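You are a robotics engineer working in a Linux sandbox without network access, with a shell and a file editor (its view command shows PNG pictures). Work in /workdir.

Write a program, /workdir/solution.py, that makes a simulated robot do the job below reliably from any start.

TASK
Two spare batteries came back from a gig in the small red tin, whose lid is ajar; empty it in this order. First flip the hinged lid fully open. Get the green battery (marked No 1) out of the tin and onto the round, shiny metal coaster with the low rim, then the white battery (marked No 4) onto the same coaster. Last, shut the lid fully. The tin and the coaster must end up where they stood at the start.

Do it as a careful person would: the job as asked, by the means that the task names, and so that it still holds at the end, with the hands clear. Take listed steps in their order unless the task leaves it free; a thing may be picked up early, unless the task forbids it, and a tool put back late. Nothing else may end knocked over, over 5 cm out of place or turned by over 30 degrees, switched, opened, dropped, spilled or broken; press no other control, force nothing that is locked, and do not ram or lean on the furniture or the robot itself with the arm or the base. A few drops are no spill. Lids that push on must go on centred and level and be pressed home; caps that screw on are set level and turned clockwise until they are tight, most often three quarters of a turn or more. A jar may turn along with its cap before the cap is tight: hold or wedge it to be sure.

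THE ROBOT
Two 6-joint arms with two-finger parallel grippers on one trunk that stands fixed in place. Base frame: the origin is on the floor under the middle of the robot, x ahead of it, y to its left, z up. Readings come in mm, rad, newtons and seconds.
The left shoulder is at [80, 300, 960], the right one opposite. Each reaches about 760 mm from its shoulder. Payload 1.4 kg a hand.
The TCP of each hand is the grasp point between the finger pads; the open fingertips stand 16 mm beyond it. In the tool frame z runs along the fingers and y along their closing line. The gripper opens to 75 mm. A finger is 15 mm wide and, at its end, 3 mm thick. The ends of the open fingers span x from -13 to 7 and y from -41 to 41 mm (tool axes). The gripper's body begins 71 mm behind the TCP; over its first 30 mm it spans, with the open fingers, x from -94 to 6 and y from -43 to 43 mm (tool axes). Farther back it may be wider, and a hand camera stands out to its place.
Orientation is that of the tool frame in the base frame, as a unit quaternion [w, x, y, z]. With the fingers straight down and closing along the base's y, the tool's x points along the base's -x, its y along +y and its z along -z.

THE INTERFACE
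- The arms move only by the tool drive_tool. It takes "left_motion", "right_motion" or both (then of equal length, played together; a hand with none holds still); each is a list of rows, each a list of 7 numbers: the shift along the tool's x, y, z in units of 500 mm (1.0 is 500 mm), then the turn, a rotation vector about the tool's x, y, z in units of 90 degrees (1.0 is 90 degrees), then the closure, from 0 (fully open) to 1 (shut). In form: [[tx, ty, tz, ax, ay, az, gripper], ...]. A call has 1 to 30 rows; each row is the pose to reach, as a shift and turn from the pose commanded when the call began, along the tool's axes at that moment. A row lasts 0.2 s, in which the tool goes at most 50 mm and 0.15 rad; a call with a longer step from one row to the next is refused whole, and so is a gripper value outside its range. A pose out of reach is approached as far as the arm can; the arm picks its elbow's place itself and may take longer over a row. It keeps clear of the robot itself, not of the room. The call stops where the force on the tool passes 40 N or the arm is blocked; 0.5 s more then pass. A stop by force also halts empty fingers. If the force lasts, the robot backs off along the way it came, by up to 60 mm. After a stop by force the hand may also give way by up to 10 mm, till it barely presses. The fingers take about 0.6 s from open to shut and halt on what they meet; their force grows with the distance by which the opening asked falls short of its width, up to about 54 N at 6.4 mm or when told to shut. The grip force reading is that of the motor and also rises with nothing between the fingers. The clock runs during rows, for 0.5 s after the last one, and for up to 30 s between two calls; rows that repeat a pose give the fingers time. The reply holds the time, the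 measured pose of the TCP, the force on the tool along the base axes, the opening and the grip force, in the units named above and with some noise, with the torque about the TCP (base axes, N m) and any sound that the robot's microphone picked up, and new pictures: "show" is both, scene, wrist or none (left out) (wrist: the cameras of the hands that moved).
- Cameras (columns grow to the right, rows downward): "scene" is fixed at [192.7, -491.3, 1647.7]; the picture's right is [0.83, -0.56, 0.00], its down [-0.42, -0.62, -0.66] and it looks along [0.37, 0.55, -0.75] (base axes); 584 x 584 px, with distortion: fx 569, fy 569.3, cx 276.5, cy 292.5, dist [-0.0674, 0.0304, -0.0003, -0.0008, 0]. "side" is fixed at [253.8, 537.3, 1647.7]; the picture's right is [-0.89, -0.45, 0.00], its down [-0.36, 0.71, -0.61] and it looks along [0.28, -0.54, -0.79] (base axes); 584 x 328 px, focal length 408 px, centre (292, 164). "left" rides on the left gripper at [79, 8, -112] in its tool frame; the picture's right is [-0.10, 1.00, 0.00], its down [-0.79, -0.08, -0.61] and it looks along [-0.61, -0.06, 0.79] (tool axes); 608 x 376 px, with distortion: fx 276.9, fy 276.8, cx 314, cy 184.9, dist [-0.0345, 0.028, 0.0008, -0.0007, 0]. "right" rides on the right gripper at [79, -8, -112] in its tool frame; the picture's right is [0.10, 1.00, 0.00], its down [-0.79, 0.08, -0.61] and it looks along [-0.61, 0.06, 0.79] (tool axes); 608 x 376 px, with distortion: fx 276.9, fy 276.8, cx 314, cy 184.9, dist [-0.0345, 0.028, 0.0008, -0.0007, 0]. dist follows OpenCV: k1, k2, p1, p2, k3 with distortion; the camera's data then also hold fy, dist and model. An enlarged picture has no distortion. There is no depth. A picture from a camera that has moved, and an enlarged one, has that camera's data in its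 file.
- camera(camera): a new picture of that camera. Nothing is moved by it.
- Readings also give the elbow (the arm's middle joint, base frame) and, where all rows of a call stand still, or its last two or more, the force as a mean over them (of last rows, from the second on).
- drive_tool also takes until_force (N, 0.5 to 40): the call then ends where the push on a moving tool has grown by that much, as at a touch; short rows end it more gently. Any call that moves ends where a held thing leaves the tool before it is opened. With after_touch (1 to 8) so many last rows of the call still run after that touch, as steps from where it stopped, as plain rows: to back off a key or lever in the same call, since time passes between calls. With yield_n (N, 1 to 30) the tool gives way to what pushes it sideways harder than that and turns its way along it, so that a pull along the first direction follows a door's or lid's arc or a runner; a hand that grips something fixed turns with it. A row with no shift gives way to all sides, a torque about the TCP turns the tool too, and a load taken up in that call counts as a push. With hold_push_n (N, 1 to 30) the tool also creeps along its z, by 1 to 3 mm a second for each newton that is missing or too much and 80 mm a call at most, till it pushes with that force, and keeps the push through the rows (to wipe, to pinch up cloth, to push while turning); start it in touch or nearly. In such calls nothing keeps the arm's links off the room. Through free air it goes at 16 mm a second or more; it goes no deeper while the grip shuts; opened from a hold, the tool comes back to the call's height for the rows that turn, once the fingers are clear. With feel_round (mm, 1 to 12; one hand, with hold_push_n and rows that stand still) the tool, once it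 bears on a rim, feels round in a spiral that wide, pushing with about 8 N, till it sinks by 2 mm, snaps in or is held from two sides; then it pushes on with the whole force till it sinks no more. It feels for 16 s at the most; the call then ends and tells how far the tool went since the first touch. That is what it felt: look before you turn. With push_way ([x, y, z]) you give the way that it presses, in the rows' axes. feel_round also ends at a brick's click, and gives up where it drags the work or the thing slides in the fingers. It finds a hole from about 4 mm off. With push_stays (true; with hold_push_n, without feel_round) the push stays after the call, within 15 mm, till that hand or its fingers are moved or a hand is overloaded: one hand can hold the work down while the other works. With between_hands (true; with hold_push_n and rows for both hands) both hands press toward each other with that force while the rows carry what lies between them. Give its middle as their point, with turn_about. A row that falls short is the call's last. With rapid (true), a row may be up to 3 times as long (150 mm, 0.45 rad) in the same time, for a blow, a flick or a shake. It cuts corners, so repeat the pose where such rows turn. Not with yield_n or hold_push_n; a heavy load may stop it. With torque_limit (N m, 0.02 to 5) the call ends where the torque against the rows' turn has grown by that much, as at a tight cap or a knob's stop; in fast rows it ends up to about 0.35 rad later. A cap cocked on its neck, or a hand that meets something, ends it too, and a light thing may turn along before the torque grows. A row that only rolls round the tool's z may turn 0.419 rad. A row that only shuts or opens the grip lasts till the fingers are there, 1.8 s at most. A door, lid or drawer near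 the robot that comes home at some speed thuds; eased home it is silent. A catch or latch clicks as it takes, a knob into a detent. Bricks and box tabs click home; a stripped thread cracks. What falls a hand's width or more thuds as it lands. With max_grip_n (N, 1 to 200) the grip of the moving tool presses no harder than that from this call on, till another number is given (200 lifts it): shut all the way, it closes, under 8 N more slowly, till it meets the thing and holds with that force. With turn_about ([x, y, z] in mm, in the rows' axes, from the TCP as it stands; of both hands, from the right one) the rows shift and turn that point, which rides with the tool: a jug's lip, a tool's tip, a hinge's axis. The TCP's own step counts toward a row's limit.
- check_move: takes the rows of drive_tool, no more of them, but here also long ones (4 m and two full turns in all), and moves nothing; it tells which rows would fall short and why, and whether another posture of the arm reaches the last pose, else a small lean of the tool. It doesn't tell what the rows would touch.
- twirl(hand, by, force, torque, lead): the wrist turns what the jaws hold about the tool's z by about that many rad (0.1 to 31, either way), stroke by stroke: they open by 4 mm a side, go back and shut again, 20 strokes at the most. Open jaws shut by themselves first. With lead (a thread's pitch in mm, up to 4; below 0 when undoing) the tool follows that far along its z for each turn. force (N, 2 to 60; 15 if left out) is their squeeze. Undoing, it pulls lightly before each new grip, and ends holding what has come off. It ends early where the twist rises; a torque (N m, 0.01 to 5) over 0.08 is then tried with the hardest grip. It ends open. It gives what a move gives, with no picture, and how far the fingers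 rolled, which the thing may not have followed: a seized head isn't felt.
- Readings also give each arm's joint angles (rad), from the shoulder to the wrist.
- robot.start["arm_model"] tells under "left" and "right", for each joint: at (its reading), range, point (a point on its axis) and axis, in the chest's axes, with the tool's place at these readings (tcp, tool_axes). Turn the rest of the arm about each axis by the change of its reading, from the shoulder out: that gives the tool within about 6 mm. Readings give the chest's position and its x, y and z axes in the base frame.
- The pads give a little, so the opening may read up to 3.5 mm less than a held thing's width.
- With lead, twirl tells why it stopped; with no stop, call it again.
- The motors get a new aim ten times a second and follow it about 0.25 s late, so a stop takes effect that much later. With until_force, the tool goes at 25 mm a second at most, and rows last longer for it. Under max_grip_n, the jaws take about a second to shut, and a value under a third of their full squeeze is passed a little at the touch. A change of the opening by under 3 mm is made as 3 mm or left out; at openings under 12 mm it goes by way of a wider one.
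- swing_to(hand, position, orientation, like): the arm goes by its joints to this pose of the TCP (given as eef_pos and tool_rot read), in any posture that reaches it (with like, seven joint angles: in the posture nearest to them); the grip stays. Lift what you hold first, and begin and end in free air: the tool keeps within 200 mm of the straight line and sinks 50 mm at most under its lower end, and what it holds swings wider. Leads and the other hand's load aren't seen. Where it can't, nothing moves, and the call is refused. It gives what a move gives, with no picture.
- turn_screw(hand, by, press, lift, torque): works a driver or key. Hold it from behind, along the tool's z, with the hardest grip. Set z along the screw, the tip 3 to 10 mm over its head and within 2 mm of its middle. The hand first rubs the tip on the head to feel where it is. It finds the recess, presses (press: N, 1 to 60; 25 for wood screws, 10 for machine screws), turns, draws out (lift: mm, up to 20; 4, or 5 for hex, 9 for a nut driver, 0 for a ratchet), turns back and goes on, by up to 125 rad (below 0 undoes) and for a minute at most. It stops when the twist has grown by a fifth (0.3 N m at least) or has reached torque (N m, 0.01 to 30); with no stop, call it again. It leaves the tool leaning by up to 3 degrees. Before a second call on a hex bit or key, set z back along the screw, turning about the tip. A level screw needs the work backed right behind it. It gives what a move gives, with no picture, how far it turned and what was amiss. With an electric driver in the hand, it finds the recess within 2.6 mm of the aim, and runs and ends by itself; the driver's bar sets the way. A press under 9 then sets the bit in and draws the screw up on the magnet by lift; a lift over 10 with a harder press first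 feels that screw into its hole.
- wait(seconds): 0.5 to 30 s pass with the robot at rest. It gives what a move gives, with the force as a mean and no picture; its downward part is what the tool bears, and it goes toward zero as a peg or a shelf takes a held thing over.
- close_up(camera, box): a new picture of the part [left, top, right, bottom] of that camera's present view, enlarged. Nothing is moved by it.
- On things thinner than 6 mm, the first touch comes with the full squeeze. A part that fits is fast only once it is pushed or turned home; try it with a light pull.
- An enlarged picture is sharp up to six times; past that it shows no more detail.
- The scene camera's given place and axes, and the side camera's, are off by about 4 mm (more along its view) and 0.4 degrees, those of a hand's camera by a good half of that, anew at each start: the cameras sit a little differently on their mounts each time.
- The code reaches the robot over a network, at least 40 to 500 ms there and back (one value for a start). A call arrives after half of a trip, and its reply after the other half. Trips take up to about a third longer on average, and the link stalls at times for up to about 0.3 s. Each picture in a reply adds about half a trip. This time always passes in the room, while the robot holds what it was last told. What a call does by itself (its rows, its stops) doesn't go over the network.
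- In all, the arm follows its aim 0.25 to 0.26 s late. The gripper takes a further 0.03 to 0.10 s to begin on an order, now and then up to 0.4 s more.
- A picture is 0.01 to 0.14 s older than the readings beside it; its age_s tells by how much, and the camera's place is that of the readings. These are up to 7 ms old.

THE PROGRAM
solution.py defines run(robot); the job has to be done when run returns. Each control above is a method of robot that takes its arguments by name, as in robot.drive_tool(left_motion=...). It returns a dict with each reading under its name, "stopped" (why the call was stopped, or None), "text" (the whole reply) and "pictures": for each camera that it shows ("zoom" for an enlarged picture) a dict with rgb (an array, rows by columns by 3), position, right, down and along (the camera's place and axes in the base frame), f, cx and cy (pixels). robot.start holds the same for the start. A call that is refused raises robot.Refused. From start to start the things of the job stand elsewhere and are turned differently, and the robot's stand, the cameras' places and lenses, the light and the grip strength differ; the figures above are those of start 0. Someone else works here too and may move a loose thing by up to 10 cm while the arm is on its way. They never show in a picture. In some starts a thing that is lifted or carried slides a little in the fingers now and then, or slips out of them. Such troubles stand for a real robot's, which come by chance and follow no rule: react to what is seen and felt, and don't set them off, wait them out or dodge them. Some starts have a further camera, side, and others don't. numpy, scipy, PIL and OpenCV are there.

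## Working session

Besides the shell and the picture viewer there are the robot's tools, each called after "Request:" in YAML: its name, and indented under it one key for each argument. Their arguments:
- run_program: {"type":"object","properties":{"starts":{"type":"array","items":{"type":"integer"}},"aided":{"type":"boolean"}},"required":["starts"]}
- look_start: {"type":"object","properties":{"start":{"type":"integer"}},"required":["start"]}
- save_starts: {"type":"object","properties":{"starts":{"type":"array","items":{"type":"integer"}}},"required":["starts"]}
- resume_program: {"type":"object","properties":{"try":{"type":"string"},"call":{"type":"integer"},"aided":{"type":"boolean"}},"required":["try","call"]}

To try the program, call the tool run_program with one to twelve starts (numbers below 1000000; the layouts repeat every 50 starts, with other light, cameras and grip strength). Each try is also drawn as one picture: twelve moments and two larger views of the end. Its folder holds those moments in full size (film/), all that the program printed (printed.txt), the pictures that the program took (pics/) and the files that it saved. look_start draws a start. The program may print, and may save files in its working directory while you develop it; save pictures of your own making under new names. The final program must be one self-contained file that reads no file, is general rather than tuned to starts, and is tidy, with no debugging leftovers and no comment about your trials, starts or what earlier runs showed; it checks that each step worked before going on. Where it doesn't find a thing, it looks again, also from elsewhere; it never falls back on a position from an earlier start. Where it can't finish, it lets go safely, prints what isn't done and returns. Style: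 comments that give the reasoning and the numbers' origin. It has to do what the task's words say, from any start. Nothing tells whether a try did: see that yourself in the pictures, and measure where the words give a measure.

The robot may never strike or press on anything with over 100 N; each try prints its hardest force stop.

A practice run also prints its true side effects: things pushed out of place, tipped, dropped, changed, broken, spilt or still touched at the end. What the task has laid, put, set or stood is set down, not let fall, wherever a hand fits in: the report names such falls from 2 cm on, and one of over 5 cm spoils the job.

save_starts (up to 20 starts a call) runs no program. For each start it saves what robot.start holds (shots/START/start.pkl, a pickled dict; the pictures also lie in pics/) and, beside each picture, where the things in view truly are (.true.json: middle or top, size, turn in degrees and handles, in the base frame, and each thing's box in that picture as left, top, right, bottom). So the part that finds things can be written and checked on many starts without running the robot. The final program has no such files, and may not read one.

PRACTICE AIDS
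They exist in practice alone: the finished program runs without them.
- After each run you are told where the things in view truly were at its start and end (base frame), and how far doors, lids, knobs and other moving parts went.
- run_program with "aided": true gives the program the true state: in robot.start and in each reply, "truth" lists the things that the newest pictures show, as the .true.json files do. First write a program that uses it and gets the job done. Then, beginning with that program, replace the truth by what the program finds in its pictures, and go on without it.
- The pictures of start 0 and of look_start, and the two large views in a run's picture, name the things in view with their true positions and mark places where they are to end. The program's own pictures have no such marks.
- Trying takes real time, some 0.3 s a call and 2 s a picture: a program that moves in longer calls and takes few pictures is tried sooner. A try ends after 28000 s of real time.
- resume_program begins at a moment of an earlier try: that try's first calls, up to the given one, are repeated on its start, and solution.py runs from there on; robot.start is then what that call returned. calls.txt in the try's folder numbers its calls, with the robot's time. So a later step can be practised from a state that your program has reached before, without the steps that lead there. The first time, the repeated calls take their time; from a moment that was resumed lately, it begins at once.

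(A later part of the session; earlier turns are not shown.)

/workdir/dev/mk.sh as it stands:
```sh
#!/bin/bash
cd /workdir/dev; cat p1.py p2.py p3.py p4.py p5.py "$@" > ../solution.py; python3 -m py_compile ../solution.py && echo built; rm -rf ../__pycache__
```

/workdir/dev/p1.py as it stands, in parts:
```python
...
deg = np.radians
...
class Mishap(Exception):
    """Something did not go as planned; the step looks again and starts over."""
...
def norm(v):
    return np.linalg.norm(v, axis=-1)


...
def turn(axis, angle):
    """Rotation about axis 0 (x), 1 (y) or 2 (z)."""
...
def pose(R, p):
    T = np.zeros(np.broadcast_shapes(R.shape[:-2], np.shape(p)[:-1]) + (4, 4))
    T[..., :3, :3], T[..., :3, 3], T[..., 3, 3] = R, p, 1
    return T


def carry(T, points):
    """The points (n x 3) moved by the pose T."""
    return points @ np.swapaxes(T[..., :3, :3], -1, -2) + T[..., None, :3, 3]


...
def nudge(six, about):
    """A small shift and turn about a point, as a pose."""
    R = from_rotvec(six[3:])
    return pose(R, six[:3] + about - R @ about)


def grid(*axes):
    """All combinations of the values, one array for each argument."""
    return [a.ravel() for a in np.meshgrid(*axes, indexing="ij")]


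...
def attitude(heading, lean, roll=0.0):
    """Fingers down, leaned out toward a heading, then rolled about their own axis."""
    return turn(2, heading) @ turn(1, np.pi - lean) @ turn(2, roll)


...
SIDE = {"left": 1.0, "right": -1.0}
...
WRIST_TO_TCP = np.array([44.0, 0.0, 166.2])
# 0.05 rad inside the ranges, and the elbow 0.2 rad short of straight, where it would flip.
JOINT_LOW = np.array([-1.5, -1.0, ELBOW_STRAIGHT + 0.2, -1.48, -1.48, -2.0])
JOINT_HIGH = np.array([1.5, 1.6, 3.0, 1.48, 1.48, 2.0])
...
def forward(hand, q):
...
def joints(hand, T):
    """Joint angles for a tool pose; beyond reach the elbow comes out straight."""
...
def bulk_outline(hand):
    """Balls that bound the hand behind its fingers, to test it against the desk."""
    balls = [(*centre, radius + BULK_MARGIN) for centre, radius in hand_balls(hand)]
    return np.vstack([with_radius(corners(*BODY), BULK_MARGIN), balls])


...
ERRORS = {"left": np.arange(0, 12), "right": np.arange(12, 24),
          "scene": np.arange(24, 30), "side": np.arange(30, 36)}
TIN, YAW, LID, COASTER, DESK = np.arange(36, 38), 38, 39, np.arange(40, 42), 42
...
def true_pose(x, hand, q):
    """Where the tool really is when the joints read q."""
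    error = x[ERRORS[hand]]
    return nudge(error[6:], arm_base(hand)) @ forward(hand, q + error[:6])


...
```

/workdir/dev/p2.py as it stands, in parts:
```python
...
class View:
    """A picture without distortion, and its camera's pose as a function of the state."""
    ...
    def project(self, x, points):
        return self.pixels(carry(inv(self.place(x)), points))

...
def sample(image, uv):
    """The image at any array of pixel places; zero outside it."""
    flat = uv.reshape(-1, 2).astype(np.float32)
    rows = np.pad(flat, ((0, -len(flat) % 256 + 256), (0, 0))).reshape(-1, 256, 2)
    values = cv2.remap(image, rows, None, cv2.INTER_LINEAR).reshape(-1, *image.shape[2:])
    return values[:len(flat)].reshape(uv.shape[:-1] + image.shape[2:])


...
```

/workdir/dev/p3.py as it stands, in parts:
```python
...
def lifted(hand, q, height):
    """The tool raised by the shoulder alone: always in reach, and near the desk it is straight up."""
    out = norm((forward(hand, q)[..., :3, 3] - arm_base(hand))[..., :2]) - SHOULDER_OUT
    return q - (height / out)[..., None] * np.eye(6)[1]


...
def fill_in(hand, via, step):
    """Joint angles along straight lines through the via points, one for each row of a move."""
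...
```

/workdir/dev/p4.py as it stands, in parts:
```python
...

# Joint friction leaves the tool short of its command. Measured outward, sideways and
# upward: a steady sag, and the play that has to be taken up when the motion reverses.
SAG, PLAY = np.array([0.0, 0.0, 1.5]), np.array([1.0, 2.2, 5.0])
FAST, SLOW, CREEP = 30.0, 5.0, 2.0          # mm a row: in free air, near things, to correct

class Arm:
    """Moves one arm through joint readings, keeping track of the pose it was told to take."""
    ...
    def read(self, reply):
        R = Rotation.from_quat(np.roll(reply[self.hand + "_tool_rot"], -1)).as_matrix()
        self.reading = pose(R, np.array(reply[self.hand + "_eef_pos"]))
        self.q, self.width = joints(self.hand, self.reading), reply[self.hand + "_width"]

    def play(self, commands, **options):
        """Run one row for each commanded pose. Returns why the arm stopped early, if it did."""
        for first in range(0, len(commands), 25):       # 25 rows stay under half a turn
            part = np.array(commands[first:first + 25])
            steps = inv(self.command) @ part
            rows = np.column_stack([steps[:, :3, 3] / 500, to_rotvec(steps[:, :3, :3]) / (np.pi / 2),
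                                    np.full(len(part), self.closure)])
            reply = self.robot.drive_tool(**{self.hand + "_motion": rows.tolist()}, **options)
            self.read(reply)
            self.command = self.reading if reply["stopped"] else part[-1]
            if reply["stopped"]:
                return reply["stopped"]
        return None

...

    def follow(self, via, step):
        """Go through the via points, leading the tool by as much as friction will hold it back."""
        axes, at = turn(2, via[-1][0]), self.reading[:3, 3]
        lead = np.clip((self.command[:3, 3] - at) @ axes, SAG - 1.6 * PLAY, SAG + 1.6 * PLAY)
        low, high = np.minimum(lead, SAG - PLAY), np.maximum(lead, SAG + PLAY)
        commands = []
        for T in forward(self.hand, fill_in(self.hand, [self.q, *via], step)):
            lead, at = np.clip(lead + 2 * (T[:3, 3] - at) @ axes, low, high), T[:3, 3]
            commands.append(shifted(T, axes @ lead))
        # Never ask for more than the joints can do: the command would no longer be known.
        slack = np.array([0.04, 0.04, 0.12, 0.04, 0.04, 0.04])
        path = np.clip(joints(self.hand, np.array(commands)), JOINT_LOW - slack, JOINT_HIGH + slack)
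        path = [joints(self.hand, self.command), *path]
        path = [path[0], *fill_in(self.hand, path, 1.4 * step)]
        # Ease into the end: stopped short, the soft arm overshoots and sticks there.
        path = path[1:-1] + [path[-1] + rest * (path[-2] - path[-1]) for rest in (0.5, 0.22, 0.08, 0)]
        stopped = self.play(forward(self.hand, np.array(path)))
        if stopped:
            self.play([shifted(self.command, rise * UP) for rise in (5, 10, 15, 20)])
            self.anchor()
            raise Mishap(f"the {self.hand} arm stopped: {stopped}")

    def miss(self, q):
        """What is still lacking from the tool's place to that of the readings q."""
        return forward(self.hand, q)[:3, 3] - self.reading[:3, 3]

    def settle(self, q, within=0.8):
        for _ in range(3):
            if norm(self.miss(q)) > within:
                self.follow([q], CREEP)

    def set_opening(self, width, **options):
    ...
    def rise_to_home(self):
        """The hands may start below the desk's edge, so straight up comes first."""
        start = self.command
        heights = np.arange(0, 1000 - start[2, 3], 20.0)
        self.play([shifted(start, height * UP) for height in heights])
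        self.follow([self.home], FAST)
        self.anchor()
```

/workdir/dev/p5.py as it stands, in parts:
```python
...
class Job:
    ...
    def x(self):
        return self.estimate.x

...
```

```bash
cd /workdir/dev; cat > t_fr.py <<'E'
import pickle
exec(open('p1.py').read())
np.set_printoptions(suppress=True,linewidth=200,precision=2)
D=[]
for s in (21,17):
    out=pickle.load(open(f'../runs/006_start{s}/e.pkl','rb'))
    prev=None;ph=None
    for h,r,z,cmd in out:
        T=pose(Rotation.from_quat(np.roll(r[h+'_tool_rot'],-1)).as_matrix(),r[h+'_eef_pos'])
        q=joints(h,T);qc=joints(h,cmd)
        if h==ph:D.append((s,h,qc-prev,q-qc,q,(T-cmd)[:3,3]@turn(2,q[0])))
        prev=q;ph=h
A=[];b=[]
for s,h,dq,lag,q,dp in D:
    J=np.stack([(forward(h,q+1e-5*e)-forward(h,q))[:3,3]/1e-5 for e in np.eye(6)],1);J=turn(2,q[0]).T@J
    sg=np.clip(np.degrees(dq)/0.7,-1,1)
    A.append(np.c_[-J*sg*deg(1),np.eye(3)]);b.append(dp)
A=np.vstack(A);b=np.concatenate(b)
w=np.linalg.lstsq(A,b,rcond=None)[0];print(w);print('before',b.reshape(-1,3).std(0),'after',(b-A@w).reshape(-1,3).std(0))
E
python3 t_fr.py
cat > r2.py <<'E'
def run(robot):
    a=Arm(robot,'left');a.rise_to_home();rng=np.random.default_rng(1);out=[]
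    def go(tag,c,goal,step=SLOW):
        c0=joints('left',a.command);q0=a.q
        path=[c0,*fill_in('left',[c0,c],step)]
        path=path[1:-1]+[path[-1]+r*(path[-2]-path[-1]) for r in (0.4,0.1,0)]
        a.play(forward('left',np.array(path)));out.append((tag,c0,q0,c,a.q,goal))
        print('REC %-5s'%tag,'dc',np.degrees(c-c0),'dq',np.degrees(a.q-q0),'lead',np.degrees(c-a.q),'miss',a.miss(goal)@turn(2,c[0]))
    np.set_printoptions(precision=2)
    for P in (pose(attitude(deg(15),deg(35)),[560,260,1060]),pose(attitude(deg(20),deg(55),deg(10)),[660,260,1080]),pose(attitude(deg(-10),deg(70),deg(60)),[780,240,1070])):
        g=joints('left',P);print(np.degrees(g));assert (g>JOINT_LOW).all() and (g<JOINT_HIGH).all()
        for k in range(3):
            c=lifted('left',g,40)+rng.normal(size=6)*deg([3,1,3,3,5,5]);c[2]=max(c[2],.5);go('away',c,c,FAST)
            h=lifted('left',g,25);go('hover',h,h,FAST)
            for i in range(2):go('int',joints('left',a.command)+h-a.q,h)
            m=lifted('left',g,8);go('down',joints('left',a.command)+m-a.q,m)
            for i in range(2):go('fin',joints('left',a.command)+g-a.q,g)
    pickle.dump(out,open('e.pkl','wb'))
E
python3 - <<'E'
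s=open('p4.py').read()
s=s.replace("slack = np.array([0.04, 0.04, 0.12, 0.04, 0.04, 0.04])","slack = 0.04")
open('p4.py','w').write(s)
exec(open('p1.py').read())
for P in (pose(attitude(deg(15),deg(35)),[560,260,1060]),pose(attitude(deg(20),deg(55),deg(10)),[660,260,1080]),pose(attitude(deg(-10),deg(70),deg(60)),[780,240,1070])):print(joints('left',P).round(2))
E
```

```text
[ 0.17  0.72  0.39  0.19  0.4   0.13 -0.34  0.48 -1.1 ]
before [1.6  1.24 4.76] after [1.09 1.02 1.94]
[-0.12  0.66  0.68  1.23  0.22 -0.32]
[-0.17  0.96  0.24  1.05  0.42 -0.14]
[-0.13  1.15  0.24  0.53 -0.05  1.06]
```

```bash
cd /workdir/dev; sed -i 's/\[560,260,1060\]/[540,280,1030]/; s/\[660,260,1080\]/[630,290,1040]/; s/\[780,240,1070\]/[760,270,1030]/' r2.py; python3 - <<'E'
exec(open('p1.py').read())
for P in (pose(attitude(deg(15),deg(35)),[540,280,1030]),pose(attitude(deg(20),deg(55),deg(10)),[630,290,1040]),pose(attitude(deg(-10),deg(70),deg(60)),[760,270,1030])):print(joints('left',P).round(2), carry(P,bulk_outline('left')[:,:3])[:,2].min())
E
./mk.sh dbg.py r2.py
```

```text
[-0.08  0.46  1.12  0.98  0.2  -0.29] 1076.1988152551091
[-0.12  0.57  1.1   0.56  0.38 -0.11] 1041.3060822388354
[-0.08  0.9   0.87  0.15 -0.09  1.08] 1012.4531781050248
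built
```

Request:
run_program:
  starts: [0,21]
  aided: true

```text
start 0: the program ran to its end; ended at 118 s after 66 calls; force stops 0; side effects: none; picture: runs/010_start0/film.png
truly, at the start (base frame, mm): pick tin lid middle [621.0, 101.0, 971.0], turned to 29.6 degrees (shut 0.0, open 115.0); rechargeable battery middle [608.0, 110.0, 942.0], turned -90.0 degrees; metal coaster middle [734.0, -16.0, 937.0], turned 169.0 degrees; rechargeable battery middle [633.0, 90.0, 942.0], turned -90.0 degrees; clear key middle [620.0, 369.0, 946.0], slid to -0.0 (shut 0.0, open 2.0); keypad full stop key middle [620.0, 388.0, 946.0], slid to -0.0 (shut 0.0, open 2.0); keypad zero key middle [620.0, 416.0, 946.0], slid to -0.0 (shut 0.0, open 2.0); keypad enter key middle [640.0, 369.0, 947.0], slid to -0.0 (shut 0.0, open 2.0); keypad three key middle [640.0, 388.0, 947.0], slid to -0.0 (shut 0.0, open 2.0); keypad two key middle [640.0, 406.0, 947.0], slid to -0.0 (shut 0.0, open 2.0); right arrow key middle [620.0, 449.0, 946.0], slid to -0.0 (shut 0.0, open 2.0); keypad one key middle [640.0, 425.0, 947.0], slid to -0.0 (shut 0.0, open 2.0); keypad equals key middle [661.0, 369.0, 948.0], slid to -0.0 (shut 0.0, open 2.0); down arrow key middle [620.0, 468.0, 946.0], slid to -0.0 (shut 0.0, open 2.0); keypad six key middle [661.0, 388.0, 948.0], slid to -0.0 (shut 0.0, open 2.0); keypad five key middle [661.0, 406.0, 948.0], slid to -0.0 (shut 0.0, open 2.0)
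truly, at the end (base frame, mm): pick tin lid middle [621.0, 101.0, 971.0], turned to 29.6 degrees (shut 0.0, open 115.0); rechargeable battery middle [608.0, 110.0, 942.0], turned -90.0 degrees; metal coaster middle [734.0, -16.0, 937.0], turned 169.0 degrees; rechargeable battery middle [633.0, 90.0, 942.0], turned -90.0 degrees; calculator key middle [719.0, 369.0, 952.0], slid to -0.0 (shut 0.0, open 2.0); keypad minus key middle [703.0, 369.0, 951.0], slid to -0.0 (shut 0.0, open 2.0); volume up key middle [719.0, 388.0, 952.0], slid to -0.0 (shut 0.0, open 2.0); keypad plus key middle [682.0, 369.0, 950.0], slid to -0.0 (shut 0.0, open 2.0); keypad multiply key middle [703.0, 388.0, 951.0], slid to -0.0 (shut 0.0, open 2.0); keypad equals key middle [661.0, 369.0, 948.0], slid to -0.0 (shut 0.0, open 2.0); keypad nine key middle [682.0, 388.0, 950.0], slid to -0.0 (shut 0.0, open 2.0); volume down key middle [719.0, 406.0, 952.0], slid to -0.0 (shut 0.0, open 2.0); keypad divide key middle [703.0, 406.0, 951.0], slid to -0.0 (shut 0.0, open 2.0); keypad six key middle [661.0, 388.0, 948.0], slid to -0.0 (shut 0.0, open 2.0); keypad enter key middle [640.0, 369.0, 947.0], slid to -0.0 (shut 0.0, open 2.0); keypad eight key middle [682.0, 406.0, 950.0], slid to -0.0 (shut 0.0, open 2.0)
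truly, parts that move: pick tin lid turns from 0 (shut) to 115 (open) degrees: 29.6 at the start, 29.6 to 29.6 on the way, 29.6 at the end; clear key slides from 0 (shut) to 2 (open) mm: -0 at the start, -0 to -0 on the way, -0 at the end; keypad full stop key slides from 0 (shut) to 2 (open) mm: -0 at the start, -0 to -0 on the way, -0 at the end; keypad zero key slides from 0 (shut) to 2 (open) mm: -0 at the start, -0 to -0 on the way, -0 at the end; keypad enter key slides from 0 (shut) to 2 (open) mm: -0 at the start, -0 to -0 on the way, -0 at the end; keypad three key slides from 0 (shut) to 2 (open) mm: -0 at the start, -0 to -0 on the way, -0 at the end; keypad two key slides from 0 (shut) to 2 (open) mm: -0 at the start, -0 to -0 on the way, -0 at the end; right arrow key slides from 0 (shut) to 2 (open) mm: -0 at the start, -0 to -0 on the way, -0 at the end
.06  0.4   0.5  -0.5  -0.11 -0.04] lead [ 0.06  1.13 -0.38  0.06  0.06 -0.08] miss [ 0.37 -0.88 -4.3 ]
REC fin   dc [-0.04  0.27  0.22 -0.19 -0.14 -0.1 ] dq [-0.06  0.74 -0.29  0.25 -0.02 -0.03] lead [ 0.08  0.65  0.12 -0.38 -0.06 -0.14] miss [-0.59 -0.14  3.1 ]
REC away  dc [-0.27 -5.44  0.09  0.23  0.12 -2.45] dq [ 0.06 -4.5   1.   -0.58 -0.2  -2.25] lead [-0.25 -0.28 -0.79  0.44  0.25 -0.35] miss [-0.47 -2.47  7.98]
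REC hover dc [ 0.22  2.21  0.29 -0.29 -0.18  2.53] dq [-0.08  0.87 -0.08  0.38  0.18  1.75] lead [ 0.04  1.05 -0.42 -0.23 -0.11  0.43] miss [ 2.86  0.35 -7.77]
REC int   dc [ 0.04  1.05 -0.42 -0.23 -0.11  0.43] dq [ 0.    1.05 -0.11 -0.29 -0.12  0.66] lead [ 0.08  1.05 -0.73 -0.17 -0.1   0.21] miss [0.25 0.45 2.23]
REC int   dc [ 0.04 -0.   -0.31  0.06  0.01 -0.22] dq [ 0.09  0.16 -0.23 -0.1  -0.12 -0.04] lead [ 0.03  0.89 -0.81 -0.    0.03  0.03] miss [-0.5  -0.31  1.83]
REC down  dc [-0.05  1.27 -0.08  0.16  0.13 -0.18] dq [-0.04  1.06 -0.58  0.05  0.07 -0.08] lead [ 0.02  1.1  -0.32  0.11  0.09 -0.08] miss [-0.67  0.02 -7.11]
REC fin   dc [-0.01  0.89  0.5   0.11  0.06 -0.1 ] dq [-0.16  1.11  0.3   0.17  0.01 -0.14] lead [ 0.17  0.88 -0.12  0.05  0.14 -0.04] miss [-0.55  1.96  1.3 ]
REC fin   dc [ 0.15 -0.22  0.2  -0.06  0.05  0.04] dq [ 0.19  0.05 -0.16  0.16 -0.05  0.16] lead [ 0.13  0.6   0.24 -0.17  0.23 -0.15] miss [-0.58 -0.24  1.1 ]
REC away  dc [ 1.61 -3.35  1.08 -2.5   3.52 -2.47] dq [ 1.36 -1.2   0.91 -1.95  3.83 -2.23] lead [ 0.38 -1.55  0.41 -0.72 -0.07 -0.39] miss [-2.12  4.32 17.5 ]
REC hover dc [-1.78  0.37 -0.96  2.45 -3.66  2.51] dq [-1.24 -0.22 -0.28  1.47 -3.69  1.79] lead [-0.15 -0.96 -0.27  0.26 -0.04  0.33] miss [-1.38 -1.88 12.73]
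REC int   dc [-0.15 -0.96 -0.27  0.26 -0.04  0.33] dq [-0.09 -0.75 -0.56  0.93 -0.    0.24] lead [-0.22 -1.17  0.02 -0.41 -0.08  0.42] miss [ 0.45 -0.84  2.73]
REC int   dc [-0.06 -0.21  0.29 -0.67 -0.04  0.09] dq [-0.1  -0.45  0.4  -0.73 -0.04  0.42] lead [-0.18 -0.92 -0.08 -0.35 -0.08  0.08] miss [ 0.35  0.36 -2.47]
REC down  dc [ 0.04  1.68 -0.1   0.06 -0.   -0.33] dq [-0.    0.11 -0.18 -0.32 -0.03 -0.08] lead [-0.13  0.65 -0.01  0.03 -0.06 -0.16] miss [  1.6    0.49 -20.81]
REC fin   dc [ 0.04  2.24  0.07  0.38  0.03 -0.25] dq [-0.04  2.    0.77 -0.08  0.06 -0.29] lead [-0.05  0.89 -0.71  0.48 -0.09 -0.12] miss [0.63 0.95 1.2 ]
REC fin   dc [ 0.08  0.24 -0.7   0.45 -0.03  0.04] dq [ 0.07  0.27 -0.52  0.25 -0.06  0.02] lead [-0.04  0.85 -0.89  0.68 -0.05 -0.1 ] miss [-0.12  0.29  1.1 ]

start 21: the program ran to its end; ended at 122 s after 66 calls; force stops 0; side effects: none; picture: runs/010_start21/film.png
truly, at the start (base frame, mm): pick tin lid middle [621.0, 1.0, 971.0], turned to 29.6 degrees (shut 0.0, open 115.0); rechargeable battery middle [608.0, 10.0, 942.0], turned -90.0 degrees; metal coaster middle [780.0, -126.0, 937.0], turned -148.0 degrees; rechargeable battery middle [633.0, -11.0, 942.0], turned -90.0 degrees; keypad full stop key middle [620.0, 288.0, 946.0], slid to -0.0 (shut 0.0, open 2.0); keypad zero key middle [620.0, 316.0, 946.0], slid to -0.0 (shut 0.0, open 2.0); clear key middle [620.0, 269.0, 946.0], slid to -0.0 (shut 0.0, open 2.0); right arrow key middle [620.0, 349.0, 946.0], slid to -0.0 (shut 0.0, open 2.0); down arrow key middle [620.0, 368.0, 946.0], slid to -0.0 (shut 0.0, open 2.0); left arrow key middle [620.0, 386.0, 946.0], slid to -0.0 (shut 0.0, open 2.0); keypad two key middle [640.0, 306.0, 947.0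], slid to -0.0 (shut 0.0, open 2.0); keypad three key middle [640.0, 288.0, 947.0], slid to -0.0 (shut 0.0, open 2.0); keypad one key middle [640.0, 325.0, 947.0], slid to -0.0 (shut 0.0, open 2.0); keypad enter key middle [640.0, 269.0, 947.0], slid to -0.0 (shut 0.0, open 2.0); right control key middle [620.0, 416.0, 946.0], slid to -0.0 (shut 0.0, open 2.0); up arrow key middle [640.0, 368.0, 947.0], slid to -0.0 (shut 0.0, open 2.0)
truly, at the end (base frame, mm): pick tin lid middle [621.0, 1.0, 971.0], turned to 29.6 degrees (shut 0.0, open 115.0); rechargeable battery middle [608.0, 10.0, 942.0], turned -90.0 degrees; metal coaster middle [780.0, -126.0, 937.0], turned -148.0 degrees; rechargeable battery middle [633.0, -11.0, 942.0], turned -90.0 degrees; calculator key middle [719.0, 269.0, 952.0], slid to -0.0 (shut 0.0, open 2.0); keypad minus key middle [703.0, 269.0, 951.0], slid to -0.0 (shut 0.0, open 2.0); keypad multiply key middle [703.0, 288.0, 951.0], slid to -0.0 (shut 0.0, open 2.0); keypad divide key middle [703.0, 306.0, 951.0], slid to -0.0 (shut 0.0, open 2.0); number lock key middle [703.0, 325.0, 951.0], slid to -0.0 (shut 0.0, open 2.0); keypad plus key middle [682.0, 269.0, 950.0], slid to -0.0 (shut 0.0, open 2.0); keypad nine key middle [682.0, 288.0, 950.0], slid to -0.0 (shut 0.0, open 2.0); keypad eight key middle [682.0, 306.0, 950.0], slid to -0.0 (shut 0.0, open 2.0); page up key middle [703.0, 349.0, 951.0], slid to -0.0 (shut 0.0, open 2.0); keypad seven key middle [682.0, 325.0, 950.0], slid to -0.0 (shut 0.0, open 2.0); keypad equals key middle [661.0, 269.0, 948.0], slid to -0.0 (shut 0.0, open 2.0); keypad six key middle [661.0, 288.0, 948.0], slid to -0.0 (shut 0.0, open 2.0)
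truly, parts that move: pick tin lid turns from 0 (shut) to 115 (open) degrees: 29.6 at the start, 29.6 to 29.6 on the way, 29.6 at the end; keypad full stop key slides from 0 (shut) to 2 (open) mm: -0 at the start, -0 to -0 on the way, -0 at the end; keypad zero key slides from 0 (shut) to 2 (open) mm: -0 at the start, -0 to -0 on the way, -0 at the end; clear key slides from 0 (shut) to 2 (open) mm: -0 at the start, -0 to -0 on the way, -0 at the end; right arrow key slides from 0 (shut) to 2 (open) mm: -0 at the start, -0 to -0 on the way, -0 at the end; down arrow key slides from 0 (shut) to 2 (open) mm: -0 at the start, -0 to -0 on the way, -0 at the end; left arrow key slides from 0 (shut) to 2 (open) mm: -0 at the start, -0 to -0 on the way, -0 at the end; keypad two key slides from 0 (shut) to 2 (open) mm: -0 at the start, -0 to -0 on the way, -0 at the end
.63 -1.06  0.52  0.16 -0.57] lead [ 0.19  0.81 -0.42  0.39  0.11 -0.11] miss [-0.81  0.14 -0.9 ]
REC fin   dc [ 0.04 -0.2   0.42 -0.02 -0.13  0.17] dq [ 0.07  0.1  -0.12  0.06 -0.12  0.1 ] lead [ 0.16  0.5   0.12  0.31  0.09 -0.04] miss [-1.08 -0.38 -0.5 ]
REC away  dc [-0.41 -5.12  0.13 -0.1   0.07 -2.42] dq [-0.18 -3.88  0.72  0.42  0.08 -2.01] lead [-0.06 -0.73 -0.47 -0.21  0.08 -0.46] miss [-0.71 -0.69 13.08]
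REC hover dc [ 0.22  2.21  0.29 -0.29 -0.18  2.53] dq [ 0.08  0.15  0.94 -1.47 -0.21  1.8 ] lead [ 0.07  1.33 -1.12  0.97  0.11  0.27] miss [ 2.19  1.3  -9.97]
REC int   dc [ 0.07  1.33 -1.12  0.97  0.11  0.27] dq [ 0.05  1.69 -1.15  0.99  0.04  0.39] lead [ 0.1   0.97 -1.1   0.95  0.17  0.15] miss [-0.66  0.48  4.03]
REC int   dc [ 0.03 -0.36  0.03 -0.02  0.07 -0.12] dq [-0.06  0.11 -0.93  0.78  0.41 -0.08] lead [ 0.18  0.5  -0.14  0.16 -0.17  0.1 ] miss [-0.62 -0.02  0.73]
REC down  dc [ 0.08  0.96  0.95 -0.8  -0.34 -0.05] dq [ 0.14  0.75  0.98 -0.82 -0.38  0.04] lead [ 0.13  0.7  -0.18  0.18 -0.14  0.02] miss [ 0.28 -0.62 -2.31]
REC fin   dc [-0.06  0.88 -0.03  0.02  0.03 -0.08] dq [-0.07  0.61  0.09 -0.05  0.09  0.02] lead [ 0.15  0.97 -0.3   0.25 -0.19 -0.09] miss [ 0.4   0.03 -2.5 ]
REC fin   dc [ 0.02  0.27 -0.13  0.07 -0.05 -0.1 ] dq [ 0.04  0.54 -0.32  0.22 -0.18 -0.1 ] lead [ 0.12  0.7  -0.11  0.09 -0.06 -0.09] miss [-0.41  0.07  2.2 ]
REC away  dc [ 1.64 -3.45  1.26 -2.7   3.85 -2.42] dq [ 1.61 -1.77  1.61 -2.63  3.54 -2.29] lead [ 0.15 -0.97 -0.45  0.02  0.24 -0.22] miss [-1.23  2.45 15.1 ]
REC hover dc [-1.78  0.37 -0.96  2.45 -3.66  2.51] dq [-1.58 -0.27 -0.52  2.2  -3.06  2.08] lead [-0.05 -0.33 -0.9   0.28 -0.35  0.21] miss [ 0.5  -1.54 10.43]
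REC int   dc [-0.05 -0.33 -0.9   0.28 -0.35  0.21] dq [ 0.11 -0.13 -1.37  0.32 -0.98  0.08] lead [-0.21 -0.54 -0.43  0.23  0.28  0.34] miss [-1.02 -0.05 -1.17]
REC int   dc [-0.16 -0.2   0.47 -0.05  0.63  0.13] dq [-0.15 -0.17  0.63 -0.24  0.5   0.27] lead [-0.22 -0.57 -0.59  0.42  0.41  0.21] miss [-0.24  0.21  0.83]
REC down  dc [-0.01  1.4  -0.16  0.19  0.13 -0.14] dq [-0.04  0.1  -0.09  0.28  0.03  0.03] lead [-0.19  0.73 -0.66  0.33  0.51  0.04] miss [  2.09   0.63 -14.51]
REC fin   dc [ 0.03  1.97 -0.07 -0.09  0.1  -0.17] dq [-0.04  2.2  -0.76  0.33  0.41 -0.01] lead [-0.12  0.5   0.04 -0.1   0.2  -0.13] miss [-0.59 -0.15 -1.5 ]
REC fin   dc [ 0.07 -0.23  0.69 -0.43 -0.31 -0.16] dq [-0.07 -0.01  0.02  0.04 -0.05 -0.22] lead [ 0.02  0.28  0.71 -0.56 -0.06 -0.07] miss [-0.48  0.97 -1.2 ]
```

```bash
cd /workdir; for d in runs/010_start0; do echo $d; grep -E "REC|TEXT" $d/printed.txt | cut -c1-200 | sed -E 's/dc \[[^]]*\] //; s/ +/ /g'; done;  grep -E "REC" runs/010_start21/printed.txt | sed -E 's/dc.*miss//; s/ +/ /g' | paste - - - - - - - | sed 's/REC//g'
```

```text
runs/010_start0
REC away dq [ -3.56 10.41 -7.71 -18.83 14.85 -13.72] lead [-0.3 0.69 -0.75 -0.03 0.46 -0.09] miss [ 3.23 -1.3 -0.57]
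REC hover dq [-1.23 1.6 -1.93 4.04 -3.6 -2.15] lead [-0.11 0.14 0.18 -0.16 -0.46 -0.17] miss [ 0.54 -2.39 -2.04]
REC int dq [-0.13 -0.03 0.17 -0.18 -0.58 -0.3 ] lead [-0.09 0.3 0.2 -0.13 -0.35 -0.03] miss [ 0.09 0.58 -1.44]
REC int dq [ 0.1 0.03 -0.03 0.05 -0.25 0.25] lead [-0.18 0.45 0.24 -0.16 0.02 -0.14] miss [ 0.21 0.29 -1.24]
REC down dq [-0.14 2.04 0.25 -0.23 0.27 -0.18] lead [-0.12 0.67 0.03 0.04 0.12 -0.08] miss [ 0.05 0.81 -0.82]
REC fin dq [ 0.05 1.15 -0.18 0.23 -0.05 0.07] lead [-0.11 0.73 -0. 0.01 0.27 -0.09] miss [ 0.26 0.52 -0.2 ]
REC fin dq [ 0.03 0.39 0.13 -0.1 0.24 0.08] lead [-0.13 0.4 -0.16 0.08 0.18 -0.18] miss [-0.16 -0.52 3.4 ]
REC away dq [-1.6 -4.01 1.2 0.44 0.06 2.22] lead [-0.03 -0.71 -0.26 0.51 -0.01 0.43] miss [-2.53 0.02 6.21]
REC hover dq [ 1.25 0.04 -0.15 -0.58 0.07 -2.09] lead [ 0.33 0.53 -1.2 0.21 -0.22 -0.22] miss [3.19 1.95 2.66]
REC int dq [ 0.36 0.83 -2.27 0.39 -0.17 -0.25] lead [ 0.3 0.24 -0.14 0.04 -0.26 -0.19] miss [-2.54 -0.33 -3.84]
REC int dq [ 0.04 -0.17 1.01 -0.48 -0.05 -0.12] lead [ 0.23 0.1 -0.08 0.35 -0.25 -0.04] miss [-1.53 -0.45 0.16]
REC down dq [ 0.01 1.32 0.17 0.36 -0.2 0.09] lead [ 0.14 0.76 -0.2 0.29 -0.04 0.01] miss [ 1.43 -0.08 -4.42]
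REC fin dq [ 0.04 1.67 0.22 -0.22 -0.13 0.01] lead [ 0.01 0.74 -0.54 0.45 0.3 0.06] miss [ 0.31 -0.08 2. ]
REC fin dq [-0.04 0.27 -0.49 0.14 0.15 0.01] lead [-0.08 0.46 -0.39 0.48 0.5 0.09] miss [-0.89 -0.17 1.4 ]
REC away dq [-1.98 -4.8 -1.28 2.03 0.26 -1.14] lead [-0.32 -0.62 -0.01 -0.21 0.13 -0.29] miss [-0.25 -2.46 5.44]
REC hover dq [ 1.85 1.11 1.02 -1.63 -0.1 0.91] lead [ 0.04 0.3 0.41 -0.37 0.03 0.26] miss [ 0.79 0.64 -4.14]
REC int dq [-0.06 0.09 0.3 -0.45 0.27 0.04] lead [ 0.15 0.5 0.52 -0.29 -0.2 0.48] miss [-0.29 0.35 -2.54]
REC int dq [ 0.12 -0.04 0.66 -0.09 -0.32 0.46] lead [ 0.14 0.74 -0.03 -0.13 -0.11 0.24] miss [ 1.24 -0.03 1.16]
REC down dq [-0.01 2.58 -0.29 0.05 0.01 -0.05] lead [ 0.14 0.52 -0.29 -0.01 -0.04 0.05] miss [0.01 0.11 3.18]
REC fin dq [ 0.07 0.3 -0.03 -0.03 -0.09 0.03] lead [ 0.07 0.99 -0.52 0.14 0.13 -0.18] miss [ 0.72 -0.24 -2.6 ]
REC fin dq [-0.03 0.43 -0.08 0.03 0.14 -0.27] lead [ 0.04 1.02 -0.67 0.25 0.15 -0.14] miss [ 0.02 -0.2 0.4 ]
REC away dq [ -4.18 1.11 -0.69 -23.95 16.28 15.02] lead [-0.15 0.85 -0.65 -0.42 0.64 0.35] miss [ 3.64 0.46 -1.57]
REC hover dq [ 1.8 1.88 -0.77 0.45 -5.28 -4.33] lead [ 0.39 0.79 0.1 -0.05 -0.55 -0.35] miss [ 1.59 2.09 -8.42]
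REC int dq [ 0.45 0.89 0.04 0.09 -0.65 -0.36] lead [ 0.33 0.69 0.16 -0.18 -0.44 -0.34] miss [ 0.06 -0.3 0.98]
REC int dq [-0.03 0.04 -0.04 0.03 0.18 -0.08] lead [ 0.3 0.55 0.25 -0.34 -0.52 -0.25] miss [ 0.07 -0.4 1.08]
REC down dq [ 0.2 1.3 0.41 -0.55 -0.37 0.05] lead [ 0.08 0.88 -0.06 0.05 -0.22 -0.21] miss [ 0.04 -1.36 -1.75]
REC fin dq [-0.11 1.13 0.21 0.15 -0.09 -0.05] lead [-0.03 0.91 -0.59 0.29 0.16 -0.12] miss [0.4 0.05 3. ]
REC fin dq [-0.05 0.59 -1.26 0.81 0.29 -0.07] lead [-0.08 0.34 0.15 -0.29 0.26 0.04] miss [-0.88 -0.21 1.8 ]
REC away dq [-8.02 -5.85 0.57 -1.72 1.04 0.74] lead [-0.18 -0.76 -0.36 -0.12 0.12 0.5 ] miss [-1.02 -1.03 10.31]
REC hover dq [ 7.63 1.85 0.25 0.78 -0.68 -0.4 ] lead [ 0.33 0.84 -0.08 0.36 -0.27 -0.18] miss [ 0.65 2.39 -8.52]
REC int dq [ 0.53 1.07 -0.04 0.91 -0.6 -0.16] lead [ 0.13 0.6 -0.13 -0.19 0.06 -0.2 ] miss [ 1.26 -1.07 4.28]
REC int dq [-0.11 0.01 -0.15 -0.49 0.41 -0.18] lead [ 0.04 0.35 -0.03 -0.26 -0.01 -0.04] miss [-0.36 -0.96 1.78]
REC down dq [-0.04 0.77 0.28 -0.27 -0.04 0.05] lead [-0.01 1.1 -0.2 -0.06 -0.05 0.06] miss [ 1.06 -0.54 -6.45]
REC fin dq [ 0.01 1.98 -0.52 0.3 0.04 -0.04] lead [-0.07 0.71 0.15 -0.16 -0.13 0.21] miss [-1.02 -0.72 1.6 ]
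REC fin dq [-0.18 -0.05 0.1 -0.03 0.09 -0.01] lead [ 0.04 0.36 0.39 -0.23 -0.29 0.37] miss [-0.9 0.8 1.7]
REC away dq [ 6.3 -5.43 0.33 4.8 2.75 3.39] lead [ 0.17 -0.2 -1.22 1.26 0.32 0.08] miss [-2.32 2.54 7.19]
REC hover dq [-5.95 1.91 -0.56 -4.63 -2.66 -2.96] lead [-0.23 0.56 0.47 -0.24 -0.25 -0.27] miss [ 1.3 -3.08 -8.22]
REC int dq [-0.37 0.95 0.29 0.21 -0.23 -0.51] lead [-0.09 0.17 0.66 -0.69 -0.26 -0.03] miss [0.05 1.51 3.68]
REC int dq [ 0.08 -0.2 0.7 -0.92 -0.19 0.2 ] lead [-0.03 -0.01 0.14 -0.23 -0.08 0.01] miss [-0.81 1.1 4.28]
REC down dq [ 0.11 0.65 -0.23 0.26 -0.05 -0.04] lead [-0.07 0.91 -0.14 -0.02 0.15 0.1 ] miss [ 1.37 0.21 -7.25]
REC fin dq [ 0.03 2.13 -0. 0.2 0.05 -0.01] lead [-0.15 0.55 -0.43 -0.02 0.33 0.2 ] miss [ 0.12 -0.19 5.6 ]
REC fin dq [-0.1 0.1 -0.55 0.1 0.2 0.07] lead [-0.13 0.08 -0.15 -0.12 0.31 0.22] miss [-1.03 0.18 2.8 ]
REC away dq [ 0.7 12.49 -11.62 -23.36 -32.78 64.31] lead [ 0.15 0.8 -0.52 -0.28 -0.3 0.34] miss [ 2.8 1.02 -3.74]
REC hover dq [ 1.53 2.48 -0.33 -0.69 5.36 3.44] lead [ 0.16 1.23 -0.69 0.09 0.48 0.32] miss [ 2.73 3.45 -8.87]
REC int dq [ 0.2 1.39 -0.36 -0.31 0.45 0.38] lead [ 0.11 1.07 -1.01 0.48 0.51 0.27] miss [-0.48 -0.51 3.03]
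REC int dq [-0.01 0.04 -0.03 -0.06 0.09 0.06] lead [ 0.07 0.86 -1.31 0.93 0.45 0.15] miss [-0.67 -0.72 3.03]
REC down dq [-0.06 1.23 -1.01 1.14 0.19 0.02] lead [ 0.09 0.86 -0.6 0.25 0.2 0.02] miss [ 0.17 -0.52 -3.31]
REC fin dq [ 0.06 0.4 0.5 -0.5 -0.11 -0.04] lead [ 0.06 1.13 -0.38 0.06 0.06 -0.08] miss [ 0.37 -0.88 -4.3 ]
REC fin dq [-0.06 0.74 -0.29 0.25 -0.02 -0.03] lead [ 0.08 0.65 0.12 -0.38 -0.06 -0.14] miss [-0.59 -0.14 3.1 ]
REC away dq [ 0.06 -4.5 1. -0.58 -0.2 -2.25] lead [-0.25 -0.28 -0.79 0.44 0.25 -0.35] miss [-0.47 -2.47 7.98]
REC hover dq [-0.08 0.87 -0.08 0.38 0.18 1.75] lead [ 0.04 1.05 -0.42 -0.23 -0.11 0.43] miss [ 2.86 0.35 -7.77]
REC int dq [ 0. 1.05 -0.11 -0.29 -0.12 0.66] lead [ 0.08 1.05 -0.73 -0.17 -0.1 0.21] miss [0.25 0.45 2.23]
REC int dq [ 0.09 0.16 -0.23 -0.1 -0.12 -0.04] lead [ 0.03 0.89 -0.81 -0. 0.03 0.03] miss [-0.5 -0.31 1.83]
REC down dq [-0.04 1.06 -0.58 0.05 0.07 -0.08] lead [ 0.02 1.1 -0.32 0.11 0.09 -0.08] miss [-0.67 0.02 -7.11]
REC fin dq [-0.16 1.11 0.3 0.17 0.01 -0.14] lead [ 0.17 0.88 -0.12 0.05 0.14 -0.04] miss [-0.55 1.96 1.3 ]
REC fin dq [ 0.19 0.05 -0.16 0.16 -0.05 0.16] lead [ 0.13 0.6 0.24 -0.17 0.23 -0.15] miss [-0.58 -0.24 1.1 ]
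REC away dq [ 1.36 -1.2 0.91 -1.95 3.83 -2.23] lead [ 0.38 -1.55 0.41 -0.72 -0.07 -0.39] miss [-2.12 4.32 17.5 ]
REC hover dq [-1.24 -0.22 -0.28 1.47 -3.69 1.79] lead [-0.15 -0.96 -0.27 0.26 -0.04 0.33] miss [-1.38 -1.88 12.73]
REC int dq [-0.09 -0.75 -0.56 0.93 -0. 0.24] lead [-0.22 -1.17 0.02 -0.41 -0.08 0.42] miss [ 0.45 -0.84 2.73]
REC int dq [-0.1 -0.45 0.4 -0.73 -0.04 0.42] lead [-0.18 -0.92 -0.08 -0.35 -0.08 0.08] miss [ 0.35 0.36 -2.47]
REC down dq [-0. 0.11 -0.18 -0.32 -0.03 -0.08] lead [-0.13 0.65 -0.01 0.03 -0.06 -0.16] miss [ 1.6 0.49 -20.81]
REC fin dq [-0.04 2. 0.77 -0.08 0.06 -0.29] lead [-0.05 0.89 -0.71 0.48 -0.09 -0.12] miss [0.63 0.95 1.2 ]
REC fin dq [ 0.07 0.27 -0.52 0.25 -0.06 0.02] lead [-0.04 0.85 -0.89 0.68 -0.05 -0.1 ] miss [-0.12 0.29 1.1 ]
 away [ 3.17 -0.4 -1.57]	 hover [-0.54 -2.68 -4.44]	 int [1.31 0.39 0.16]	 int [0.27 0.8 0.76]	 down [0.12 1.12 0.38]	 fin [ 0.5 1.15 -0.7 ]	 fin [0.59 0.15 2.2 ]
 away [-1.91 0.79 5.81]	 hover [ 1.6 0.51 -2.94]	 int [ 0.26 -0.21 -3.04]	 int [-0.77 0.11 3.46]	 down [ 0.69 0.36 -2.92]	 fin [-1.47 0.78 0.9 ]	 fin [-1.23 0.3 1.3 ]
 away [-1.99 -0.65 5.44]	 hover [ 0.76 2.14 -3.44]	 int [ 0.09 -0.62 1.06]	 int [ 0.1 -0.82 0.96]	 down [-0.11 0.3 -1.22]	 fin [-0.02 0.2 -3.8 ]	 fin [ 0.02 -0.2 2.3 ]
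 away [ 3.94 -0.81 -2.17]	 hover [ 1.68 0.49 -4.02]	 int [0.52 0.15 1.08]	 int [-0.78 0. 0.18]	 down [-0.72 0.06 -4.95]	 fin [ 1.51 -0.02 2.8 ]	 fin [-1.08 -0.23 0.6 ]
 away [-1.71 -0.39 11.21]	 hover [-1.05 0.57 -5.72]	 int [1.51 0.27 1.78]	 int [1.23 0.04 1.48]	 down [ 0.56 0.31 -3.95]	 fin [-0.37 0.56 -0.4 ]	 fin [-0.28 -0.23 2.6 ]
 away [-3.51 1.63 9.19]	 hover [ 0.92 -2.42 -3.32]	 int [ 0.73 0.08 -1.82]	 int [-0.21 1.18 2.58]	 down [ 0.3 1.59 -4.05]	 fin [-0.71 0.02 -1. ]	 fin [-0.7 -0.08 -0.9 ]
 away [ 2.74 2.52 -5.44]	 hover [ 1.83 1.98 -7.77]	 int [-0.06 0.53 0.13]	 int [-0.96 0.56 6.73]	 down [ 1.08 -0.56 -5.81]	 fin [-0.81 0.14 -0.9 ]	 fin [-1.08 -0.38 -0.5 ]
 away [-0.71 -0.69 13.08]	 hover [ 2.19 1.3 -9.97]	 int [-0.66 0.48 4.03]	 int [-0.62 -0.02 0.73]	 down [ 0.28 -0.62 -2.31]	 fin [ 0.4 0.03 -2.5 ]	 fin [-0.41 0.07 2.2 ]
 away [-1.23 2.45 15.1 ]	 hover [ 0.5 -1.54 10.43]	 int [-1.02 -0.05 -1.17]	 int [-0.24 0.21 0.83]	 down [ 2.09 0.63 -14.51]	 fin [-0.59 -0.15 -1.5 ]	 fin [-0.48 0.97 -1.2 ]
```

```bash
cd /workdir/dev; python3 - <<'E'
s=open('p4.py').read()
a=s.index("# Joint friction leaves");b=s.index("FAST, SLOW")
s=s[:a]+'''# How far friction keeps each moving joint behind its command, as fitted to the readings.
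PLAY = deg([0.17, 0.75, 0.4, 0.2, 0.4, 0.25])
'''+s[b:]
a=s.index("    def follow(");b=s.index("    def miss(")
s=s[:a]+'''    def follow(self, via, step):
        """Go through the via points, leading each joint by as much as friction holds it back."""
        told = joints(self.hand, self.command)
        lead = np.clip(told - self.q, -deg(1.5), deg(1.5))
        path, last = [told], self.q
        for q in fill_in(self.hand, [self.q, *via], step):
            # A joint at rest keeps the lead that was measured; one that moves takes up its play.
            lead = lead + np.minimum(np.abs(q - last) / PLAY, 1) * (np.sign(q - last) * PLAY - lead)
            # Asked for more than the joints can do, the arm would lose track of its command.
            path.append(np.clip(q + lead, JOINT_LOW - 0.04, JOINT_HIGH + 0.04))
            last = q
        path = [told, *fill_in(self.hand, path, 1.4 * step)]
        # Ease into the end, so that the arm has come to rest when it is read.
        ending = [path[-1] + rest * (path[-2] - path[-1]) for rest in (0.4, 0.1, 0, 0)]
        stopped = self.play(forward(self.hand, np.array(path[1:-1] + ending)))
        if stopped:
            raise Mishap(f"the {self.hand} arm {stopped}")

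'''+s[b:]
s=s.replace('''    def settle(self, q, within=0.8):
        for _ in range(3):
            if norm(self.miss(q)) > within:
                self.follow([q], CREEP)
''','''    def settle(self, q):
        """Correct to 1.2 mm sideways. The shoulder sticks and slips, so height gets 3 mm."""
        for _ in range(3):
            if norm(self.miss(q) / [1.2, 1.2, 3.0]) > 1:
                self.follow([q], SLOW)
''')
s=s.replace("FAST, SLOW, CREEP = 30.0, 5.0, 2.0          # mm a row: in free air, near things, to correct","FAST, SLOW = 30.0, 5.0                      # mm a row: in free air, and near things")
s=s.replace('''            self.command = self.reading if reply["stopped"] else part[-1]
''','''            self.command = self.reading if reply["stopped"] else part[-1]      # a stop resets it
''')
open('p4.py','w').write(s)
s=open('p1.py').read()
s=s.replace("ELBOW_STRAIGHT + 0.2,","ELBOW_STRAIGHT + 0.24,").replace("the elbow 0.2 rad short","the elbow 0.24 rad (4 mm) short")
open('p1.py','w').write(s)
E
cat > off.py <<'E'
# offline helpers
import pickle,json,glob,time,sys,os
for f in('p1','p2','p3'):exec(open(f'/workdir/dev/{f}.py').read())
np.set_printoptions(suppress=True,linewidth=200,precision=1)
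def load(f):
    d=pickle.load(open(f,'rb'));cam=d['camera'];p=d['raw']
    if cam in SIDE:v=View(cam,p,lambda x:true_pose(x,cam,d['q'])@d['mount'])
    else:
        C=pose(np.stack([p['right'],p['down'],p['along']],1),p['position']);v=View(cam,p,lambda x:nudge(x[ERRORS[cam]],C[:3,3])@C)
    v.free=d['free'];return v,d
E
cat > t_b.py <<'E'
exec(open('off.py').read())
ims=[]
for n in('09','12','14'):
    v,d=load(f'../runs/008_start0/v{n}.pkl');x=d['fitted'][0]
    xs=np.arange(-60,60,.25);P=np.stack(grid(xs,xs,[9.]),1)+np.r_[x[TIN],x[DESK]]
    im=sample(v.rgb,v.project(x,P)).reshape(480,480,3).astype(np.uint8).copy()
    for dx,dy in((-12,10),(13,-10)):
        cv2.rectangle(im,(int((dy-7+60)*4),int((dx-25+60)*4)),(int((dy+7+60)*4),int((dx+25+60)*4)),(255,255,0),1)
    ims.append(im);print(v.place(x)[:3,3]-np.r_[x[TIN],x[DESK]])
    for dx,dy in((-12,10),(13,-10)):print(im[int((dx-28+60)*4):int((dx+30+60)*4):16,int((dy+60+2)*4)].tolist())
cv2.imwrite('../m.png',np.hstack(ims)[...,::-1])
E
python3 t_b.py
```

```text
[-123.8   68.5  201. ]
[[107, 36, 21], [17, 36, 25], [46, 112, 90], [53, 108, 88], [52, 127, 101], [52, 130, 104], [44, 89, 72], [43, 85, 68], [59, 126, 103], [45, 91, 73], [54, 122, 97], [49, 112, 87], [57, 95, 76], [48, 38, 34], [55, 25, 17]]
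[[75, 67, 58], [126, 123, 113], [233, 234, 225], [219, 221, 213], [222, 223, 211], [216, 215, 201], [132, 129, 118], [151, 147, 133], [178, 172, 157], [131, 125, 113], [175, 168, 152], [180, 172, 155], [167, 159, 145], [49, 40, 35], [47, 23, 19]]
[-156.9 -133.8  218.4]
[[36, 23, 16], [31, 55, 43], [63, 142, 117], [65, 152, 128], [71, 164, 139], [72, 172, 144], [75, 176, 149], [74, 176, 148], [79, 187, 157], [83, 192, 161], [82, 191, 160], [83, 188, 158], [113, 165, 145], [77, 67, 63], [65, 24, 20]]
[[89, 82, 74], [142, 139, 133], [245, 249, 248], [246, 252, 253], [246, 252, 254], [246, 252, 254], [245, 251, 254], [246, 252, 254], [246, 252, 254], [246, 252, 254], [246, 252, 254], [246, 252, 254], [244, 248, 252], [72, 66, 62], [74, 58, 54]]
[-60.8 105.3 216.3]
[[34, 4, 1], [56, 122, 99], [46, 83, 69], [52, 107, 87], [51, 132, 107], [55, 90, 77], [60, 116, 96], [46, 87, 72], [55, 130, 105], [50, 122, 97], [46, 108, 85], [42, 98, 76], [42, 29, 23], [40, 27, 21], [74, 21, 8]]
[[52, 15, 8], [223, 224, 217], [185, 189, 179], [181, 184, 174], [193, 194, 182], [89, 88, 80], [116, 113, 101], [135, 130, 117], [147, 139, 125], [136, 130, 116], [139, 132, 117], [133, 125, 111], [41, 25, 19], [41, 24, 19], [63, 8, 2]]
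```

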